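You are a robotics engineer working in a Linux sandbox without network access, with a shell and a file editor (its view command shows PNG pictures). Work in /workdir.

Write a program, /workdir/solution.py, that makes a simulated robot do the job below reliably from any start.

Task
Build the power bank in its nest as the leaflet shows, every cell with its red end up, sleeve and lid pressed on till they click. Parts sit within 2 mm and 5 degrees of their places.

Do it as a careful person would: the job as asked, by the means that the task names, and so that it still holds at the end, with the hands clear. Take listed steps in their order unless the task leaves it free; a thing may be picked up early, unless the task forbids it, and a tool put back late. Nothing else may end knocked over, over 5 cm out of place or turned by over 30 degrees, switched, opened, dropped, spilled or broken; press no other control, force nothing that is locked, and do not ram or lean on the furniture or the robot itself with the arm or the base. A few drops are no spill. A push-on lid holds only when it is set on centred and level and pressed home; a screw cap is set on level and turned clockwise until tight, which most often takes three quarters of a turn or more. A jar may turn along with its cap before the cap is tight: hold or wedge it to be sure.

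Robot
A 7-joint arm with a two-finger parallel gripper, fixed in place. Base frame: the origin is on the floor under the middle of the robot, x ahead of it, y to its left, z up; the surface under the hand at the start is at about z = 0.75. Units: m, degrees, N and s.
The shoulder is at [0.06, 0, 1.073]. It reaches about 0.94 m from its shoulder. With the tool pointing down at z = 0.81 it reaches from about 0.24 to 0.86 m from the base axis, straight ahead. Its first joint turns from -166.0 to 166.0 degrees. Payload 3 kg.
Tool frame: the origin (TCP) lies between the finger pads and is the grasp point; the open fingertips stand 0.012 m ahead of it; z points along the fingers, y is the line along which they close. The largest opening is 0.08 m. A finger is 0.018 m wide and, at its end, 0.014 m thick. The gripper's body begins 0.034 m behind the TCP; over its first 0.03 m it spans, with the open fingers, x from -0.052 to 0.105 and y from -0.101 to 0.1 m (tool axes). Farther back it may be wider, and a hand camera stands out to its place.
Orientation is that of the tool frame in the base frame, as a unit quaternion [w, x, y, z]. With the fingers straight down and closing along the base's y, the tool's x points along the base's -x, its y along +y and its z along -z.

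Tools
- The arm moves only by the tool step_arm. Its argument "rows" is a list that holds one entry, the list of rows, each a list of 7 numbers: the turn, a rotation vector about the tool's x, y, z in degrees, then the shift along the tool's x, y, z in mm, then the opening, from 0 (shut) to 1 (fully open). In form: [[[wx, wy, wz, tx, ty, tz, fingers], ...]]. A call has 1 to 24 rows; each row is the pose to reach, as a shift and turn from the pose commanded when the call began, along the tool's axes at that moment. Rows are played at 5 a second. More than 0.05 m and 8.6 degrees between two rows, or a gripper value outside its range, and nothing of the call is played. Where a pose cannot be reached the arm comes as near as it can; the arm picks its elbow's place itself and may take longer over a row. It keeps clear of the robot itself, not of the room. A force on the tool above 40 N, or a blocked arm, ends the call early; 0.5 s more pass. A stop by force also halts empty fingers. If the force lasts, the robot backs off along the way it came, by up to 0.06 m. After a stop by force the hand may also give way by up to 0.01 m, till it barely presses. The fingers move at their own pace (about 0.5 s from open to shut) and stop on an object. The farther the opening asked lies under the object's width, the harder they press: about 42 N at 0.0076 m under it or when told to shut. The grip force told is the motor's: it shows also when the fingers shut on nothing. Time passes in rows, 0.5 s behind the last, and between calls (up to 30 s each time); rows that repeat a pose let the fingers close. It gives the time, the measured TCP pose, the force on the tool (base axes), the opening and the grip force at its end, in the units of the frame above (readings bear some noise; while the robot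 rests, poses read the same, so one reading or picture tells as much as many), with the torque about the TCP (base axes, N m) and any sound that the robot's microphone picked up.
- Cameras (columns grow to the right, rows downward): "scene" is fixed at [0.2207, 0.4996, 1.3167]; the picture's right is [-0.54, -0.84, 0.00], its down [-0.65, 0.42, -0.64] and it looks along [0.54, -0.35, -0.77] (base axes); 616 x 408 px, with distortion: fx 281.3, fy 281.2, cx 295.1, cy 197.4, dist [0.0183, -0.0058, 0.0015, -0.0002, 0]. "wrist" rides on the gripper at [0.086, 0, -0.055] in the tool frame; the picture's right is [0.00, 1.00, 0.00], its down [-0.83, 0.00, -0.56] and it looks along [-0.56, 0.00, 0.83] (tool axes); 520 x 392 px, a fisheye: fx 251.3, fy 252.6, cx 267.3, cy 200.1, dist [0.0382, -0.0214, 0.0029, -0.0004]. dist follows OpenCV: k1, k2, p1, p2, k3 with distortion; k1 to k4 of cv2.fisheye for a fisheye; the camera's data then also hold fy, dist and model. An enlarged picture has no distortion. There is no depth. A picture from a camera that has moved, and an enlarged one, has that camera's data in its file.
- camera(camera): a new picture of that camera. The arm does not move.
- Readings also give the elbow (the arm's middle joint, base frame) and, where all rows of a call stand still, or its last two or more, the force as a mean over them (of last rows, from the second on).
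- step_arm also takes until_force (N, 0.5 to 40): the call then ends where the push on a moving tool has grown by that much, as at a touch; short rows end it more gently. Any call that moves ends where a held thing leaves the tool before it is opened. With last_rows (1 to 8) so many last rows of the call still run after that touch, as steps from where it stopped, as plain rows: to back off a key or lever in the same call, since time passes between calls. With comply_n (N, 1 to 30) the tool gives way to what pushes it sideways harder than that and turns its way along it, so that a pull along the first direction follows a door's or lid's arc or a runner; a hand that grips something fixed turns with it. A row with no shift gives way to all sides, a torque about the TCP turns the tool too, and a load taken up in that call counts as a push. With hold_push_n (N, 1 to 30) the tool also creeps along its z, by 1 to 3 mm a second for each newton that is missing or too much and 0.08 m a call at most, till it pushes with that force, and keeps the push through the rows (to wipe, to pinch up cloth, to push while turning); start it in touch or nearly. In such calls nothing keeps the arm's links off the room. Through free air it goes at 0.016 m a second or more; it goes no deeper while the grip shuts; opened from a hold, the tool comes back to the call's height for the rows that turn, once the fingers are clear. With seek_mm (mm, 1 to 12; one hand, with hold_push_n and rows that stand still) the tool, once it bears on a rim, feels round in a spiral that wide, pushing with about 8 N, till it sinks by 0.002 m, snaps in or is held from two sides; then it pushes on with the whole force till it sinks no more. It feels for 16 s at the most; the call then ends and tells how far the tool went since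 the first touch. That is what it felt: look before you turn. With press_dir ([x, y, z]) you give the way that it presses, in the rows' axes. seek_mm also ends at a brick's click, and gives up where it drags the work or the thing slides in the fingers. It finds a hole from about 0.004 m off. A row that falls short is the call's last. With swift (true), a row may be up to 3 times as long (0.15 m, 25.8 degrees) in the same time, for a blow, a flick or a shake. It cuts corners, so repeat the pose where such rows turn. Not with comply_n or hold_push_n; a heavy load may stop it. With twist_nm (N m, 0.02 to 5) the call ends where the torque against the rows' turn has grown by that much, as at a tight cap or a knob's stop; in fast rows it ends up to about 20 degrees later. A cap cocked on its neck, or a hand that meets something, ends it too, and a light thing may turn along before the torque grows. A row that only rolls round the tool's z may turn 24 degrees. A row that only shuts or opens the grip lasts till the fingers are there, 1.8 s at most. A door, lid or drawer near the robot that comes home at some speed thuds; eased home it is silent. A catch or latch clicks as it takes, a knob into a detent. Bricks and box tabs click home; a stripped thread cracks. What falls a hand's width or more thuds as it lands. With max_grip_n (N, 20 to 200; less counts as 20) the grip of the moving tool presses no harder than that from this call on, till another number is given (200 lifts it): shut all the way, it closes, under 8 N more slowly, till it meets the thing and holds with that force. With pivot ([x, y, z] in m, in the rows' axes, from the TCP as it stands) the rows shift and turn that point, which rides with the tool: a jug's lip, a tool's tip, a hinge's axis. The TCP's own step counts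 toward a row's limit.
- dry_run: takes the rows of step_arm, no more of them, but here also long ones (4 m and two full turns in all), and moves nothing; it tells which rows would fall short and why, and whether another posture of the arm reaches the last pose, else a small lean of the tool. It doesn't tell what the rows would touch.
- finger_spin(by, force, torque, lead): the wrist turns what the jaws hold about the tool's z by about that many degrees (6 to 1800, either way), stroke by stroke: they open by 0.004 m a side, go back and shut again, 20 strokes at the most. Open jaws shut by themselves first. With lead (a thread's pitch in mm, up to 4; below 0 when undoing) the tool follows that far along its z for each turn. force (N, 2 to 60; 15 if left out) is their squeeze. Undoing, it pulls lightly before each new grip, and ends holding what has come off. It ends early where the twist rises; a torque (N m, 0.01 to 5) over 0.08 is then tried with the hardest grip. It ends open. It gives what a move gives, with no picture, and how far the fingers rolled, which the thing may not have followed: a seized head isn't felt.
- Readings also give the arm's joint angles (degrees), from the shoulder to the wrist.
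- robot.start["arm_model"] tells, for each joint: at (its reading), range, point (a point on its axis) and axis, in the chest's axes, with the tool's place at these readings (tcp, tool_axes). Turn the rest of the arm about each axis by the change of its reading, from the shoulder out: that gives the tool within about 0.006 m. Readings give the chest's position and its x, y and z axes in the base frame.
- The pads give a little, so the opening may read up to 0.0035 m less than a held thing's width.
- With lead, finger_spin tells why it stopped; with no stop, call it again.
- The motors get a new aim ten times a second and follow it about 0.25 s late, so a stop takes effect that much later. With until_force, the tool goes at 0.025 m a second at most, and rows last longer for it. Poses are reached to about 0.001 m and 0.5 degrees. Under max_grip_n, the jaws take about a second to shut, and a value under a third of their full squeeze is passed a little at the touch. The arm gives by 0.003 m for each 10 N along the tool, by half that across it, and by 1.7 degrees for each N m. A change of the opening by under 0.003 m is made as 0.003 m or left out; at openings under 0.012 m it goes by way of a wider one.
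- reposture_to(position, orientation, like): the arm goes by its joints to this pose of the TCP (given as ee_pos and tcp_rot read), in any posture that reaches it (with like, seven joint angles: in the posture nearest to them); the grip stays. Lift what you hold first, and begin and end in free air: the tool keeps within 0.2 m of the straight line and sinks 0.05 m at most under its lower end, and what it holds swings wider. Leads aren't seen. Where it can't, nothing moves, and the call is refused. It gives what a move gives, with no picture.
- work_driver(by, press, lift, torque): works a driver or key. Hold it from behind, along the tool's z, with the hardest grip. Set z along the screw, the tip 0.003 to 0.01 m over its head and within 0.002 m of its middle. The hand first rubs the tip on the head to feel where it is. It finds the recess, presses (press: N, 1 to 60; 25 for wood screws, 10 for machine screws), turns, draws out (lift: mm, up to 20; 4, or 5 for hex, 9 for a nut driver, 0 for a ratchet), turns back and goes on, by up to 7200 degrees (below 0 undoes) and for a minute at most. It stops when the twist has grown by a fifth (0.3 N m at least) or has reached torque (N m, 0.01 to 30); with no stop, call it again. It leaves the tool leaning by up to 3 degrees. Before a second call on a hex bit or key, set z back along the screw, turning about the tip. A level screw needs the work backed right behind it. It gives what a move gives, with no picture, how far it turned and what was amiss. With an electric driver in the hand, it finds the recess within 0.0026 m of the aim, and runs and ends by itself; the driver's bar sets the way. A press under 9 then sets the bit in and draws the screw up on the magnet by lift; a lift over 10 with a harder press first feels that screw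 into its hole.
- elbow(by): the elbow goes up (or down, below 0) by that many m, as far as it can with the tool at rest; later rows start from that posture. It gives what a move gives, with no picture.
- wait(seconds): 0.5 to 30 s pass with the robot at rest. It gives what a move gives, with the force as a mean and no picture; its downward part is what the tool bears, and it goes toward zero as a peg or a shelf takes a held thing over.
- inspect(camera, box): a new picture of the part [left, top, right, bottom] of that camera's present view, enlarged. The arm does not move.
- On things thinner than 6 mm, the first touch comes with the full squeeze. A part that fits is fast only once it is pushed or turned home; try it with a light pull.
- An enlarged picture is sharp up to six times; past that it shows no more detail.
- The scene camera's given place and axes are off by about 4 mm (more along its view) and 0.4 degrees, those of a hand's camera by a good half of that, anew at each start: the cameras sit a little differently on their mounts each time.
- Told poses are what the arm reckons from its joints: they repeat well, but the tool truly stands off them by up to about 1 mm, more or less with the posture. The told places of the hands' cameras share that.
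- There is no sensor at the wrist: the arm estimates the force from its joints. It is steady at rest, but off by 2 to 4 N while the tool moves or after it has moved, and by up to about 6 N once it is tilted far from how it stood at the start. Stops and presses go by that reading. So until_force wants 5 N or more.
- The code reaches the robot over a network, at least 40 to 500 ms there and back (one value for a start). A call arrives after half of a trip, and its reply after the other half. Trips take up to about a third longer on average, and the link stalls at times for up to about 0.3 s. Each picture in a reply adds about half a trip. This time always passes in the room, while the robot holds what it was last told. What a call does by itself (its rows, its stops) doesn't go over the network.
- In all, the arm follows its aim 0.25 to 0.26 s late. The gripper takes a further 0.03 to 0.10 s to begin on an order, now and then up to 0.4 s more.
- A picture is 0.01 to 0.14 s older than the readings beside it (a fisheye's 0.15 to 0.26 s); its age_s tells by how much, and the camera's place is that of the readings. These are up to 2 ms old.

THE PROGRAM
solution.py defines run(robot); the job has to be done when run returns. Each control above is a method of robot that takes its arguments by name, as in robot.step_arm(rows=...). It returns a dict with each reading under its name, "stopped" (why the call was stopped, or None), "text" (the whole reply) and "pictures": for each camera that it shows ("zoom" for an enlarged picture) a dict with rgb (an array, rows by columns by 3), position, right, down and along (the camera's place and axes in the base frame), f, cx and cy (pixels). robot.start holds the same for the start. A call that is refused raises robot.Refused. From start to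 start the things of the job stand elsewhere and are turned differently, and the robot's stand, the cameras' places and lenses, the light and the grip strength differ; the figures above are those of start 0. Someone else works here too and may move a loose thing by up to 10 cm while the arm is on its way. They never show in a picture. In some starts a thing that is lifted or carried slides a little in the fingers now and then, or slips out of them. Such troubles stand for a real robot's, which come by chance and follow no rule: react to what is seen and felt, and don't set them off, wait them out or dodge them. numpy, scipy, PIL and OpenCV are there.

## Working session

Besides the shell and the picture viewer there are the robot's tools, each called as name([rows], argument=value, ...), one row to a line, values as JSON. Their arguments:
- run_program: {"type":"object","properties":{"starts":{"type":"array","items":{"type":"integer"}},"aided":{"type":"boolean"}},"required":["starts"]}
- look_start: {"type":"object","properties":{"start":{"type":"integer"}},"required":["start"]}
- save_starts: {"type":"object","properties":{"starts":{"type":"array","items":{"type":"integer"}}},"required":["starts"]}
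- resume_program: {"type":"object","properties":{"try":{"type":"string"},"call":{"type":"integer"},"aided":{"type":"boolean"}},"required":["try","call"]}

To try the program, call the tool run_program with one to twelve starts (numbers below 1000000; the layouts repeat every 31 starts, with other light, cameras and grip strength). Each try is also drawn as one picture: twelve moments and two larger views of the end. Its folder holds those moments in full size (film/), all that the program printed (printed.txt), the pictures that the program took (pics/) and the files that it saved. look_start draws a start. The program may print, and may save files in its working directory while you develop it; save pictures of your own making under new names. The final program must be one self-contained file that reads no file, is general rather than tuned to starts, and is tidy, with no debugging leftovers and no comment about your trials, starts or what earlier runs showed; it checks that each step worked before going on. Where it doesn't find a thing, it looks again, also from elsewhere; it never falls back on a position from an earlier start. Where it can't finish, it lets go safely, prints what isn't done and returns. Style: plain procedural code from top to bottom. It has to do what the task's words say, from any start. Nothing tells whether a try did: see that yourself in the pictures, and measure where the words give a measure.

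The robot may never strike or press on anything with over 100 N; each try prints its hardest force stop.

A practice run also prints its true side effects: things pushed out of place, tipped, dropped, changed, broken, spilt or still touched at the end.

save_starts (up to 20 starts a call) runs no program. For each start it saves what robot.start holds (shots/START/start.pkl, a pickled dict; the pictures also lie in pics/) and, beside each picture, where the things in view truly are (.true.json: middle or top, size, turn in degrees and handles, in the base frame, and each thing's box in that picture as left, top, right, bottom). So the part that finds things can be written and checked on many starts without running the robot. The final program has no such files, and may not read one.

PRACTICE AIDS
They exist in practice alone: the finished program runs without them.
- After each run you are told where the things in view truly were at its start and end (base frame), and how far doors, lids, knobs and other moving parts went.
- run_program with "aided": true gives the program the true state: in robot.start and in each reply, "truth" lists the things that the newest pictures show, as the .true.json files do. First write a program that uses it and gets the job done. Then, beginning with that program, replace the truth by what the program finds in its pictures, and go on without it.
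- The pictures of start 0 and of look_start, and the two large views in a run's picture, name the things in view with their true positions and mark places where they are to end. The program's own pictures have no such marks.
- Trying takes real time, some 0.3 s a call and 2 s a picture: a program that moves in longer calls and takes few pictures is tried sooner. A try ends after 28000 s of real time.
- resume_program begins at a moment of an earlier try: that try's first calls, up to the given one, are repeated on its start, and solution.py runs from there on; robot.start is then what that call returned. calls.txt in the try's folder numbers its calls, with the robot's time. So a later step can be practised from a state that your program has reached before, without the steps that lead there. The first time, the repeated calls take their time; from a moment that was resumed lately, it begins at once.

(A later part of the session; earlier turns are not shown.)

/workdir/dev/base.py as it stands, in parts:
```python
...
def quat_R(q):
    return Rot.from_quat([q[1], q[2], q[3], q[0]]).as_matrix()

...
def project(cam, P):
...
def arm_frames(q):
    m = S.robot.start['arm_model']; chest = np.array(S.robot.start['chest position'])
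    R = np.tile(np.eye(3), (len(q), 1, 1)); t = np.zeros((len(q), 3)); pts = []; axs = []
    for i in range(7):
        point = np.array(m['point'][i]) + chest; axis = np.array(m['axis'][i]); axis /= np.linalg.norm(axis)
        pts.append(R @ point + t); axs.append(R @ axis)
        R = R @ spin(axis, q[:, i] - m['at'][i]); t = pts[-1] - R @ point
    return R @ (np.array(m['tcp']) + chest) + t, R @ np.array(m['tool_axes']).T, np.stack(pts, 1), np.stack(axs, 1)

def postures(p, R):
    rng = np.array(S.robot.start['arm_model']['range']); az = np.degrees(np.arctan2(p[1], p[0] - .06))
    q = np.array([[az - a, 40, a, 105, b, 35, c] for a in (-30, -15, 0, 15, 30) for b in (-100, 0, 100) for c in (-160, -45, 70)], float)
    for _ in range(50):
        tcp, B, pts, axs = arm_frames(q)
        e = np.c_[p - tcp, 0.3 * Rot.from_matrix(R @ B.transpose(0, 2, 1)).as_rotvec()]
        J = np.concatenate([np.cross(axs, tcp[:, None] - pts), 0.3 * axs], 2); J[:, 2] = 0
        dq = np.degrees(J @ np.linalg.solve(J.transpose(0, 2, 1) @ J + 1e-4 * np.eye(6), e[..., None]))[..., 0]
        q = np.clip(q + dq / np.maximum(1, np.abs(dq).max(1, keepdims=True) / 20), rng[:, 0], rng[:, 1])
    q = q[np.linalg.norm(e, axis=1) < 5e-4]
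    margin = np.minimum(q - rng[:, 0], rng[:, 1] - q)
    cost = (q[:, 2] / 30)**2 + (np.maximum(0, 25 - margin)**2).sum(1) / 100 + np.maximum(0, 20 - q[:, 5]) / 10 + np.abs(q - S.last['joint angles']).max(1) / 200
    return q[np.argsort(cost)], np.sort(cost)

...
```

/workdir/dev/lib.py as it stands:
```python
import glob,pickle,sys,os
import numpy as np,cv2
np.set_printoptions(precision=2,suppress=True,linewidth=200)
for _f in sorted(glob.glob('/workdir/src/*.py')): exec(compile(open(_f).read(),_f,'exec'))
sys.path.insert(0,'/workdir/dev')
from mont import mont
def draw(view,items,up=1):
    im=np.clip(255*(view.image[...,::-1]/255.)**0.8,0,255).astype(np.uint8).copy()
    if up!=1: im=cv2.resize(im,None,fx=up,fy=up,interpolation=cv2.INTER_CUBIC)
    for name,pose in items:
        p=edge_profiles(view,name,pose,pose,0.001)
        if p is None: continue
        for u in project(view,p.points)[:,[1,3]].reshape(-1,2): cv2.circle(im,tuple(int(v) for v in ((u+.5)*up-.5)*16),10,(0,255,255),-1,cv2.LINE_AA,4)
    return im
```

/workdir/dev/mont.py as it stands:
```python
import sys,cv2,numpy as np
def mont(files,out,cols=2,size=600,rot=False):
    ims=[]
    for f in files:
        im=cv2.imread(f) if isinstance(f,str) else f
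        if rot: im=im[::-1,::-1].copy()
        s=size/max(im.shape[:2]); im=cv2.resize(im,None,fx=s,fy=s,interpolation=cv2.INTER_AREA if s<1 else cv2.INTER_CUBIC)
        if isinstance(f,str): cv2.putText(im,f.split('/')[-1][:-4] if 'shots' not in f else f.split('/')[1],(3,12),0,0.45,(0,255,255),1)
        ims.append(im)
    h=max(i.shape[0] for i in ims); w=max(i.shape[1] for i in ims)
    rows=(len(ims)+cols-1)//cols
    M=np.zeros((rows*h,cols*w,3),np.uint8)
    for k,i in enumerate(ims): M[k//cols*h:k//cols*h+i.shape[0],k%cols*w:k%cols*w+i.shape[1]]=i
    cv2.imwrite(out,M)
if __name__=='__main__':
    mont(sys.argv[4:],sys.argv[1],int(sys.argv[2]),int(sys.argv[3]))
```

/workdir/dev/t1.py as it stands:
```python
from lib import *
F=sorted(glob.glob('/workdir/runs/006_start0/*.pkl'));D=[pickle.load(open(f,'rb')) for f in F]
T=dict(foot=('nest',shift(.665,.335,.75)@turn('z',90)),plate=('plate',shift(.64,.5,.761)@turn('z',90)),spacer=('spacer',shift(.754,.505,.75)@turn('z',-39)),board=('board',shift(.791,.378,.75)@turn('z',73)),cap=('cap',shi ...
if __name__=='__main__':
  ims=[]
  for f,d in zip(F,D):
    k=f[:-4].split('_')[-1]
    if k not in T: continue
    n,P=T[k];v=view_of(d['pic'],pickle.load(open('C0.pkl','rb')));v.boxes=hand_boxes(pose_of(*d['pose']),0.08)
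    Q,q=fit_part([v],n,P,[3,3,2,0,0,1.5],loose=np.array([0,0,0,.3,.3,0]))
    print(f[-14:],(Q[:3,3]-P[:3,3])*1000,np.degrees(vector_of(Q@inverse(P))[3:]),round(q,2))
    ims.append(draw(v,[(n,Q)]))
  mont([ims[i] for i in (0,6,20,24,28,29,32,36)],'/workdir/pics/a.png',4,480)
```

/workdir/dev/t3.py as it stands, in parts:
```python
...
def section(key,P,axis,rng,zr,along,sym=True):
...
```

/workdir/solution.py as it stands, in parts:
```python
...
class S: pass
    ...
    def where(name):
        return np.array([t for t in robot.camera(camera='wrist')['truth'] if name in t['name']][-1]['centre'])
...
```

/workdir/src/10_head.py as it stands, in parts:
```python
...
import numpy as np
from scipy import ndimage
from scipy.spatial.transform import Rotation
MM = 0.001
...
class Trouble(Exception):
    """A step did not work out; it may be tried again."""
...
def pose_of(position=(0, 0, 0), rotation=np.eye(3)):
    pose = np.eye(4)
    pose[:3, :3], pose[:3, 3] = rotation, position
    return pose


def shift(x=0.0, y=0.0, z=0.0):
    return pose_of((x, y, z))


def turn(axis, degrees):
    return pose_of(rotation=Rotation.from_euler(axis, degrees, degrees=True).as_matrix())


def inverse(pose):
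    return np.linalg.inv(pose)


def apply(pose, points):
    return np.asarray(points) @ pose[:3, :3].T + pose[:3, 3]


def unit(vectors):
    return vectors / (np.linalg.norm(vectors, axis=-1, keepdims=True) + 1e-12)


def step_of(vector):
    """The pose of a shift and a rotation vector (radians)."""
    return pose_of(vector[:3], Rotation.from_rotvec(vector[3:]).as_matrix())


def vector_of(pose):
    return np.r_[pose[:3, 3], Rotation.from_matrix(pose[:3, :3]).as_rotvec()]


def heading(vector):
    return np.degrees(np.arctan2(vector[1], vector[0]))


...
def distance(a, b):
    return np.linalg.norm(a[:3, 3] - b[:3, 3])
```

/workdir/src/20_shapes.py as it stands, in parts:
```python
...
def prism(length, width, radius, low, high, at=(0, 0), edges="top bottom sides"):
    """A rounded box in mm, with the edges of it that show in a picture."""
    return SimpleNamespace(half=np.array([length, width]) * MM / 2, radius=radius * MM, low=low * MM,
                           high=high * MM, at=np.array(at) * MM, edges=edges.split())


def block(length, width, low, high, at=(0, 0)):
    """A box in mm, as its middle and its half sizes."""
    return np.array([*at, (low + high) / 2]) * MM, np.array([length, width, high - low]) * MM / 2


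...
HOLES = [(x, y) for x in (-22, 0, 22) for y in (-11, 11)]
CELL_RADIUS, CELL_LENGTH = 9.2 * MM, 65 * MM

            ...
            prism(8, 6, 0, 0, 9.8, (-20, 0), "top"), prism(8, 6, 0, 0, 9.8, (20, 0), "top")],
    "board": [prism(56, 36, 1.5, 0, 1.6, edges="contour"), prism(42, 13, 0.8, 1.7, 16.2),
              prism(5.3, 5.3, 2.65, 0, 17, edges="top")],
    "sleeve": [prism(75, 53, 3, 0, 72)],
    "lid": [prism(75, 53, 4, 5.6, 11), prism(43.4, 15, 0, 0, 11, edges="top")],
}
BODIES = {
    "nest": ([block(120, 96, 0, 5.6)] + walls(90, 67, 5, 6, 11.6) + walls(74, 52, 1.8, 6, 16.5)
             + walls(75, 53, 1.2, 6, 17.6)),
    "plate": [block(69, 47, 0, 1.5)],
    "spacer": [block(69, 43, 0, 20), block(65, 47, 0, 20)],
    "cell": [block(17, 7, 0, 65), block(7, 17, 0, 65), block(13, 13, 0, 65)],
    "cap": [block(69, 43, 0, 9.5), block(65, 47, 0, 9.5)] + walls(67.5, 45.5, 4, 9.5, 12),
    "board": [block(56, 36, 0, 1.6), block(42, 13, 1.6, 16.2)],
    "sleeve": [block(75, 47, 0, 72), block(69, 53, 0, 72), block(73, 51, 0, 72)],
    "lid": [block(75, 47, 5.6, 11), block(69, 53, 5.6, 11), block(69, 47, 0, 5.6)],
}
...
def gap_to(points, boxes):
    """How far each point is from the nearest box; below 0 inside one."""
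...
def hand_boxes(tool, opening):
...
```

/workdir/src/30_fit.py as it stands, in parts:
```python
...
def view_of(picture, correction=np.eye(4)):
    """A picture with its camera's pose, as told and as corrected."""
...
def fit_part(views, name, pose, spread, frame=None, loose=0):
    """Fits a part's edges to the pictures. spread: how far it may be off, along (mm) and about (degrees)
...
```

View /workdir/pics/a.png

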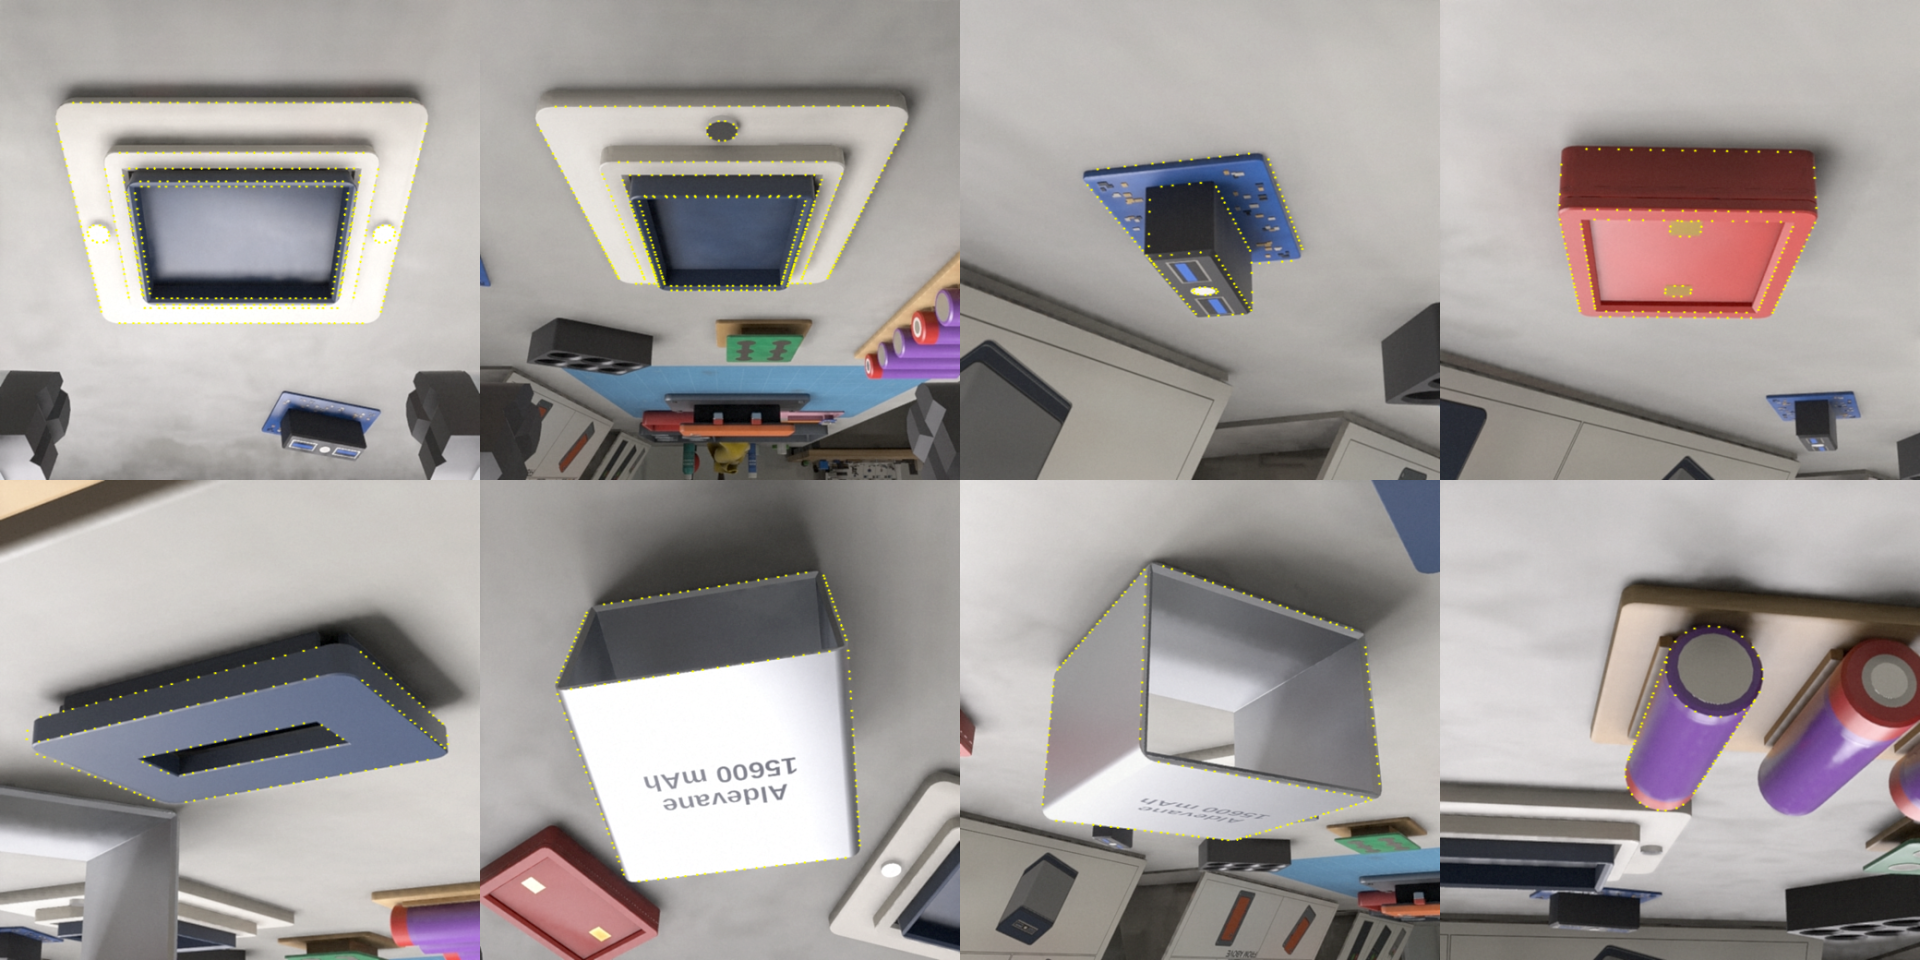

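```bash
cd /workdir/dev && cat > t5.py <<'E'
from t3 import *
B=shift(.7917,.3786,.7509)@turn('z',73.05);L=shift(.5004,.1364,.7505)@turn('z',1)
a=np.linspace(-4,4,6);b=np.linspace(-14,14,10)
mont([section('board',B,0,(-30,-14),(-2,20),a),section('board',B,0,(14,30),(-2,20),a),section('board',B,1,(-20,20),(-2,20),b),section('lid',L,0,(-40,-24),(-2,20),b),section('lid',L,0,(24,40),(-2,20),b),section('lid',L,1,(-30,-14),(-2,20),b)],'../pics/b.png',6,440)
ims=[section('board',B,0,(-30,-14),(-2,20),a),section('board',B,0,(14,30),(-2,20),a),section('board',B,1,(-20,12),(-2,20),b)]
ims2=[section('lid',L,0,(-40,-24),(-2,14),b),section('lid',L,0,(24,40),(-2,14),b),section('lid',L,1,(-30,-14),(-2,14),b),section('lid',L,1,(14,30),(-2,14),b)]
cv2.imwrite('../pics/a.png',np.vstack([np.hstack(ims),np.hstack(ims2)]))
E
python3 t5.py
```

```text
(no output)
```

View /workdir/pics/a.png

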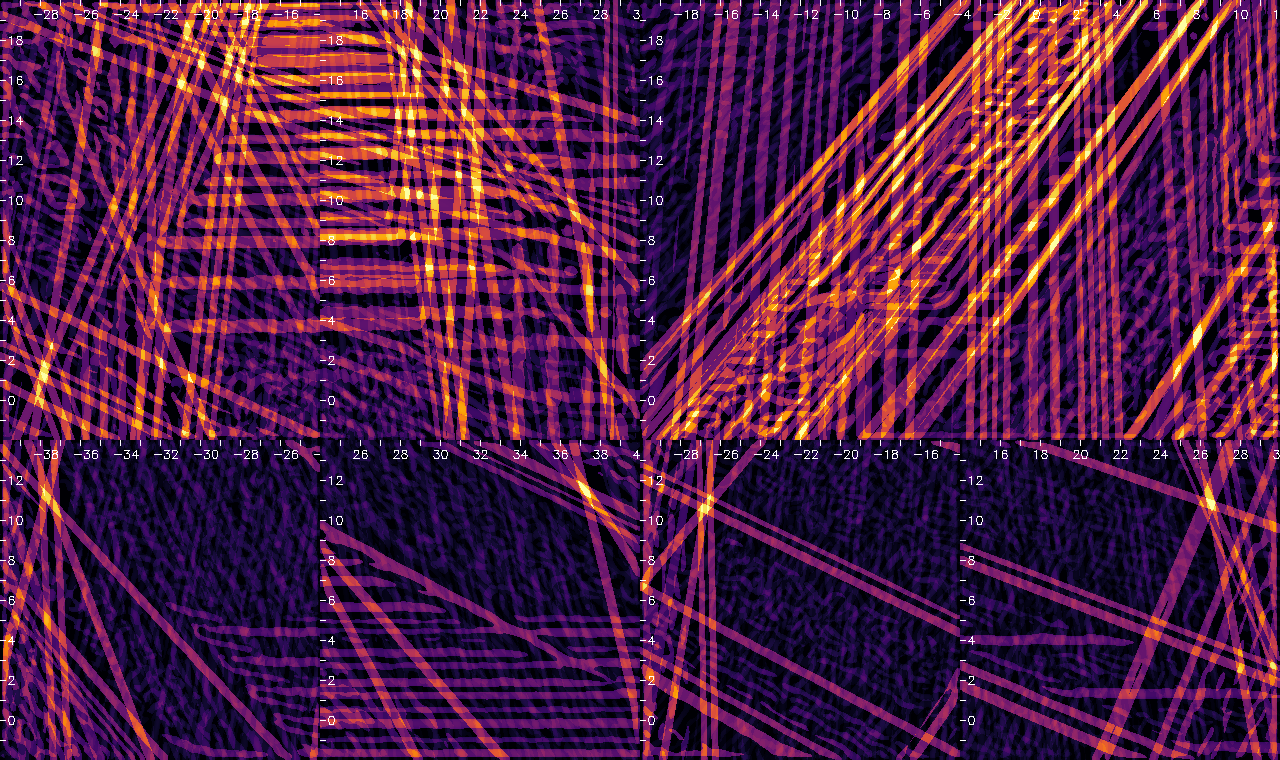

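```bash
cd /workdir
python3 - <<'E'
s=open('src/20_shapes.py').read()
s=s.replace('prism(75, 53, 4, 5.6, 11)','prism(75, 53, 4, 5.1, 11)').replace('[block(75, 47, 5.6, 11), block(69, 53, 5.6, 11), block(69, 47, 0, 5.6)]','[block(75, 47, 5, 11), block(69, 53, 5, 11), block(69, 47, 0, 5)]')
s=s.replace('prism(42, 13, 0.8, 1.7, 16.2)','prism(42, 13.6, 0.8, 1.7, 16.5)').replace('block(42, 13, 1.6, 16.2)','block(42, 13.6, 1.6, 16.5)')
s=s.rstrip('\n')+'''


def box_points(middle, half, spacing):
    """Points all over the faces of a box."""
    lines = [np.linspace(-h, h, 2 + int(2 * h / spacing)) for h in half]
    points = np.stack(np.meshgrid(*lines), -1).reshape(-1, 3)
    return middle + points[np.any(np.abs(points) > half - 1e-9, 1)]


def points_of(name):
    return np.concatenate([box_points(*body, 8 * MM) for body in BODIES[name]])


PALM_POINTS = np.concatenate([box_points(*body, 12 * MM) for body in (
    block(44, 202, -44, -34), block(84, 202, -110, -44, (-10, 0)), block(36, 44, -95, -44, (87, 0)),
    block(110, 110, -250, -110))])


def finger_points(opening):
    """Points round both fingers, whose ends have rounded corners."""
    outline = [(x * sign, z) for sign in (-1, 1) for x, z in ((0, 12), (4.5, 12), (7.7, 10.7), (9, 7.5), (9, 0), (9, -7))]
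    points = [(x, y, z) for x, z in outline for y in (0, 7, 14)]
    points += [(x, y, z) for x in (-10, 10) for z, ys in ((-18, (14, 21)), (-26, (12, 26))) for y in ys]
    points = np.array(points) * MM + [0, opening / 2, 0]
    return np.concatenate([points, points * [1, -1, 1]])


'''
open('src/20_shapes.py','w').write(s)
E
cat > src/40_arm.py <<'E'
# ---------------------------------------------------------------- the arm

FULL_OPENING = 80 * MM
DOWN = turn("y", 180)


def take_reading(job, reply):
    w, x, y, z = reply["tcp_rot"]
    job.reply = reply
    job.tool = pose_of(reply["ee_pos"], Rotation.from_quat([x, y, z, w]).as_matrix())
    job.joints = np.array(reply["joint angles"], float)
    job.opening = reply["opening"]


def arm_frames(job, joints):
    """For rows of joint angles: the tool's places and axes, and the joints' places and axes."""
    model, chest = job.robot.start["arm_model"], np.array(job.robot.start["chest position"])
    rotation, offset = np.tile(np.eye(3), (len(joints), 1, 1)), np.zeros((len(joints), 3))
    places, axes = [], []
    for i in range(7):
        point, axis = chest + model["point"][i], unit(np.array(model["axis"][i], float))
        places.append(rotation @ point + offset)
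        axes.append(rotation @ axis)
        cross, angle = np.cross(np.eye(3), axis), np.radians(joints[:, i] - model["at"][i])[:, None, None]
        rotation = rotation @ (np.eye(3) + np.sin(angle) * cross + (1 - np.cos(angle)) * (cross @ cross))
        offset = places[-1] - rotation @ point
    return (rotation @ (chest + model["tcp"]) + offset, rotation @ np.array(model["tool_axes"]).T,
            np.stack(places, 1), np.stack(axes, 1))


def solve_joints(job, goal, joints, rounds):
    """Draws rows of joint angles to a tool pose, the third joint held. Gives them and which arrived."""
    low, high = np.array(job.robot.start["arm_model"]["range"]).T
    for _ in range(rounds):
        tcp, rotation, places, axes = arm_frames(job, joints)
        twist = Rotation.from_matrix(goal[:3, :3] @ rotation.transpose(0, 2, 1)).as_rotvec()
        error = np.c_[goal[:3, 3] - tcp, 0.3 * twist]
        rates = np.concatenate([np.cross(axes, tcp[:, None] - places), 0.3 * axes], 2)
        rates[:, 2] = 0
        normal = rates.transpose(0, 2, 1) @ rates + 1e-4 * np.eye(6)
        change = np.degrees(rates @ np.linalg.solve(normal, error[..., None]))[..., 0]
        joints = np.clip(joints + change / np.maximum(1, np.abs(change).max(1, keepdims=True) / 20), low, high)
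    return joints, np.linalg.norm(error, axis=1) < 0.5 * MM


def within_reach(job, goal):
    return np.linalg.norm(apply(goal, [0, 0, -0.207]) - job.shoulder) < 0.805


def postures(job, goals):
    """Postures for the first of some tool poses from which the arm can go on through the others,
    the most comfortable first, and their costs."""
    if not all(within_reach(job, goal) for goal in goals):
        return np.zeros((0, 7)), np.zeros(0)
    low, high = np.array(job.robot.start["arm_model"]["range"]).T
    bearing = heading(goals[0][:3, 3] - job.shoulder)
    seeds = np.array([[bearing - swivel, 40, swivel, 105, forearm, 35, roll] for swivel in (-30, -15, 0, 15, 30)
                      for forearm in (-100, 0, 100) for roll in (-160, -45, 70)], float)
    first, good = solve_joints(job, goals[0], seeds, 35)
    first = first[good]
    if len(first) == 0:
        return first, np.zeros(0)
    first = first[np.unique(np.round(first[:, [2, 4, 6]] / 5), axis=0, return_index=True)[1]]
    joints, costs = first, np.zeros(len(first))
    for goal in goals:
        joints, good = solve_joints(job, goal, joints, 10)
        margin = np.minimum(joints - low, high - joints)
        margin[:, 3] -= 18
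        cost = ((joints[:, 2] / 30)**2 + np.sum(np.maximum(0, 22 - margin)**2, 1) / 100
                + np.maximum(0, 22 - joints[:, 5]) / 8 + np.abs(joints - first).max(1) / 40)
        wrist_height = arm_frames(job, joints)[2][:, 4, 2] - job.bench[2, 3]
        costs = np.maximum(costs, np.where(good & (margin.min(1) > 2) & (wrist_height > 0.085), cost, np.inf))
    order = np.argsort(costs)[:np.isfinite(costs).sum()]
    return first[order], costs[order]


def check_hold(job):
    if job.held and job.opening < job.held.width - 4 * MM:
        name, job.held = job.held.name, None
        raise Trouble(f"the {name} slipped out of the fingers")


def move(job, goal, step=40 * MM, guard=None, rest=0, **options):
    """Moves the tool straight to a pose, by at most step a row. With a guard (N) the move ends at a touch.
    Tells whether it was stopped by one; any other stop is trouble."""
    if guard:
        options["until_force"] = guard
    while True:
        way = vector_of(inverse(job.aim) @ goal)
        count = int(max(1, np.ceil(np.linalg.norm(way[:3]) / step), np.ceil(np.degrees(np.linalg.norm(way[3:])) / 6)))
        played = min(count, 24 - rest)
        rows = [[*np.degrees(way[3:]) * k / count, *way[:3] / MM * k / count, job.fingers / FULL_OPENING]
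                for k in range(1, played + 1)]
        rows += rows[-1:] * (rest if played == count else 0)
        take_reading(job, job.robot.step_arm(rows=[np.array(rows).tolist()], **options))
        job.aim = job.aim @ step_of(way * played / count)
        stopped = job.reply["stopped"]
        log(job, "move", goal)  # DEV
        if stopped:
            job.aim = job.tool
        check_hold(job)
        if stopped:
            if guard and "force" in stopped:
                return True
            raise Trouble(f"the arm was stopped: {stopped}")
        if played == count:
            return False


def move_exactly(job, goal, tolerance=0.35 * MM, step=10 * MM):
    """Moves to a pose and makes up for what the joints' friction leaves over."""
    move(job, goal, step, rest=1)
    for _ in range(4):
        miss = inverse(job.tool) @ goal
        if np.linalg.norm(miss[:3, 3]) < tolerance:
            break
        move(job, job.aim @ step_of(0.8 * vector_of(miss)), rest=1)


def set_fingers(job, opening):
    job.fingers = float(np.clip(opening, 0, FULL_OPENING))
    move(job, job.aim, rest=2)


def raised(pose, height):
    return shift(z=height) @ pose


def path_is_clear(job, start, end, boxes):
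    """Whether the hand, its load and the wrist keep off the boxes from one posture to another."""
    count = 3 + int(np.abs(end - start).max() / 2.5)
    tcp, rotation, places, _ = arm_frames(job, np.linspace(start, end, count))
    points = np.concatenate([PALM_POINTS[::2], finger_points(job.opening)])
    if job.held:
        points = np.concatenate([points, apply(job.held.pose, points_of(job.held.name))])
    points = (points @ rotation.transpose(0, 2, 1) + tcp[:, None]).reshape(-1, 3)
    points = points[points[:, 2] < job.bench[2, 3] + 0.3]
    return gap_to(points, boxes).min(initial=1) > 7 * MM and gap_to(places[:, 4], boxes).min() > 0.075


def swing(job, goal, joints, depth=0):
    """Goes by the joints to a posture; in halves where the robot won't take it in one."""
    x, y, z, w = Rotation.from_matrix(goal[:3, :3]).as_quat().tolist()
    try:
        reply = job.robot.reposture_to(position=goal[:3, 3].tolist(), orientation=[w, x, y, z], like=joints.tolist())
    except job.robot.Refused as refusal:
        if depth == 2:
            raise Trouble(f"the arm can't get there: {refusal}")
        halfway = (job.joints + joints) / 2
        tcp, rotation, _, _ = arm_frames(job, halfway[None])
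        swing(job, pose_of(tcp[0], Rotation.from_matrix(rotation[0]).as_matrix()), halfway, depth + 1)
        swing(job, goal, joints, depth + 1)
        return
    take_reading(job, reply)
    job.aim = job.tool if reply["stopped"] else goal
    log(job, "swing", goal)  # DEV
    check_hold(job)
    if reply["stopped"]:
        raise Trouble(f"the arm was stopped: {reply['stopped']}")


def travel(job, goal, onward=()):
    """Takes the tool to a pose, as low as the things on the bench allow, in a posture that suits
    the poses that follow."""
    choices, costs = postures(job, [goal, *onward])
    order = np.argsort(costs + np.abs(choices - job.joints).max(1) / 150)
    boxes = obstacles(job)
    floor = min(job.aim[2, 3], goal[2, 3])
    for joints in choices[order[:4]]:
        for height in floor + np.array([0, 0.02, 0.04, 0.06, 0.09, 0.12, 0.16, 0.22]):
            start, end = (raised(pose, max(0, height - pose[2, 3])) for pose in (job.aim, goal))
            (first,), reached_start = solve_joints(job, start, job.joints[None], 12)
            (last,), reached_end = solve_joints(job, end, joints[None], 12)
            if reached_start[0] and reached_end[0] and path_is_clear(job, first, last, boxes):
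                if distance(start, job.aim) > MM:
                    move(job, start, 20 * MM)
                swing(job, end, last)
                if distance(end, goal) > MM:
                    move(job, goal, 20 * MM)
                return
    raise Trouble("no clear way for the arm")


E
cat > src/50_look.py <<'E'
# ---------------------------------------------------------------- looking with the wrist camera

def camera_now(job):
    """The wrist camera as it stands now, without a picture."""
    return SimpleNamespace(**{**vars(job.lens), "pose": job.tool @ job.mount @ job.correction})


def look(job, points=None):
    """Takes a picture, enlarged round some points if they are given."""
    take_reading(job, job.robot.wait(seconds=0.5))
    check_hold(job)
    if points is None:
        picture = job.robot.camera(camera="wrist")["pictures"]["wrist"]
    else:
        pixels = project(camera_now(job), points)
        size = np.array(job.lens.image.shape[1::-1])
        half = np.maximum((pixels.max(0) - pixels.min(0)) / 2 + 6, 45)
        middle = np.clip((pixels.max(0) + pixels.min(0)) / 2, 30, size - 30)
        box = np.r_[np.maximum(middle - half, 0), np.minimum(middle + half, size)]
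        picture = job.robot.inspect(camera="wrist", box=[int(v) for v in box])["pictures"]["zoom"]
    view = view_of(picture, job.correction)
    job.mounts.append(vector_of(inverse(job.mount) @ inverse(job.tool) @ view.told))
    view.tool = view.told @ inverse(job.mount)
    view.boxes = hand_boxes(view.tool, job.opening)
    keep_view(job, picture, view)  # DEV
    return view


def corners_of(name, pose, margin=6 * MM):
    signs = np.array([[a, b, c] for a in (-1, 1) for b in (-1, 1) for c in (-1, 1)])
    return apply(pose, np.concatenate([middle + signs * (half + margin) for middle, half in BODIES[name]]))


def seen_past(view, boxes):
    """The same view with more things in the way."""
    return SimpleNamespace(**{**vars(view), "boxes": view.boxes + boxes})


def viewpoint(job, point, bearing, lean, away):
    """The tool's pose that has a point in the middle of the picture. The fingers lean toward the bearing."""
    tool = turn("z", bearing) @ turn("y", -lean) @ DOWN
    return shift(*(point - apply(tool @ job.mount, [0, 0, away]))) @ tool


def calibrate(job):
    """Looks at the nest from several sides and finds both its pose and how the camera sits on the hand."""
    bearing = heading(job.nest[:3, 3] - job.shoulder)
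    sightings = []
    for turned, lean, away in ((0, 0, 0.24), (-65, 0, 0.17), (10, -25, 0.17), (90, 0, 0.17), (170, 0, 0.17),
                               (110, 25, 0.18)):
        target = viewpoint(job, apply(job.nest, [0, 0, 10 * MM]), bearing + turned, lean, away)
        if not hand_fits(job, target, job.opening, obstacles(job), 15 * MM) or not len(postures(job, [target])[0]):
            continue
        travel(job, target)
        view = look(job, corners_of("nest", job.nest))
        first = not sightings
        pose, support = fit_part([view], "nest", job.nest, [9, 9, 4, 0, 0, 3] if first else [5, 5, 3, 0, 0, 1],
                                 loose=np.array([0, 0, 0, 0.6, 0.6, 0]))
        note("nest", pose, support)  # DEV
        if support > 0.6:
            sightings.append((view, project(view, corners_of("nest", pose, 0))))
            if first:
                job.nest = shift(*pose[:3, 3]) @ turn("z", heading(pose[:3, 0]))
    if len(sightings) < 3:
        raise Trouble("the nest was not seen well enough")

    def misfit(x, height):
        nest = shift(*x[6:9]) @ job.nest @ turn("z", x[9])
        misses = [x[:3] / (6 * MM), x[3:6] / 0.012, [(nest[2, 3] - height) / (0.05 * MM)]]
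        for view, pixels in sightings:
            view.pose = view.told @ step_of(x[:6])
            misses.append((project(view, corners_of("nest", nest, 0)) - pixels).ravel() / np.sqrt(len(pixels)))
        return np.concatenate(misses)

    x = least_squares(misfit, np.zeros(10), x_scale="jac", args=(touch_rim(job, bearing),)).x
    job.correction = step_of(x[:6])
    job.nest = shift(*x[6:9]) @ job.nest @ turn("z", x[9])
    job.mount = job.mount @ step_of(np.mean(job.mounts, 0))
    job.bench = job.nest @ turn("z", -90)
    print("calib", x[:3] * 1e3, np.degrees(x[3:6]), job.nest[:3, 3], np.std(misfit(x, job.nest[2, 3])[7:]) * 8)  # DEV


def touch_rim(job, bearing):
    """Sets the fingertips lightly on the foot's rim and gives the height of the bench."""
    over = min((job.nest @ turn("z", flip) @ shift(z=RIM + 12 * MM) @ DOWN for flip in (0, 180)),
               key=lambda pose: abs((heading(-pose[:3, 0]) - bearing - 45 + 180) % 360 - 180))
    job.fingers = 38 * MM
    travel(job, raised(over, 30 * MM), [over])
    move(job, raised(over, 7 * MM), 10 * MM)
    if not move(job, raised(over, -9 * MM), 0.8 * MM, guard=6):
        raise Trouble("the foot's rim was not felt")
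    height = job.tool[2, 3] - 12 * MM - RIM
    move(job, raised(over, 40 * MM), 15 * MM)
    return height


E
sed -i 's/^from scipy import ndimage$/from scipy import ndimage\nfrom scipy.optimize import least_squares/' src/10_head.py
sed -i 's/^CELL_RADIUS, CELL_LENGTH = 9.2 \* MM, 65 \* MM$/&\nRIM = 18 * MM/' src/20_shapes.py
python3 - <<'E'
import pickle,numpy as np,sys
sys.path.insert(0,'dev')
from base import quat_R
for s in range(0,31,4):
    d=pickle.load(open(f'shots/{s}/start.pkl','rb'));c=d['pictures']['wrist'];R=quat_R(d['tcp_rot'])
    print(s,(R.T@(c['position']-d['ee_pos'])*1e3).round(1),(R.T@c['along']).round(3),c['f'],c['rgb'].shape,c['model'],d['tcp_rot'],d['pictures']['scene']['f'],d['pictures']['scene']['rgb'].shape,d['opening'])
E
```

```text
0 [ 85.5  -0.2 -55.2] [-0.564  0.001  0.826] 251.3 (392, 520, 3) fisheye [0.0, 0.0, 1.0, 0.0] 281.3 (408, 616, 3) 0.08
4 [ 85.6   0.  -55. ] [-0.562 -0.001  0.827] 251.3 (392, 520, 3) fisheye [0.0, 0.0, 1.0, 0.0] 267.0 (408, 616, 3) 0.0801
8 [ 85.4   0.1 -55.2] [-0.562 -0.001  0.827] 251.3 (392, 520, 3) fisheye [0.002, -0.004, 1.0, -0.002] 288.9 (408, 616, 3) 0.0799
12 [ 85.6   0.2 -55. ] [-0.562 -0.     0.827] 251.3 (392, 520, 3) fisheye [0.0, -0.001, 1.0, 0.0] 304.6 (408, 616, 3) 0.08
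16 [ 85.9   0.1 -55.1] [-0.562 -0.001  0.827] 251.3 (392, 520, 3) fisheye [0.0, 0.001, 1.0, 0.0] 250.8 (408, 616, 3) 0.08
20 [ 85.5  -0.1 -55.1] [-0.562 -0.001  0.827] 251.3 (392, 520, 3) fisheye [-0.001, 0.001, 1.0, 0.001] 305.7 (408, 616, 3) 0.08
24 [ 85.6   0.1 -54.9] [-0.563 -0.001  0.826] 251.3 (392, 520, 3) fisheye [0.0, -0.001, 1.0, 0.0] 316.0 (408, 616, 3) 0.0799
28 [ 85.5  -0.1 -54.8] [-0.562 -0.002  0.827] 251.3 (392, 520, 3) fisheye [0.0, -0.002, 1.0, -0.001] 291.9 (408, 616, 3) 0.0799
```

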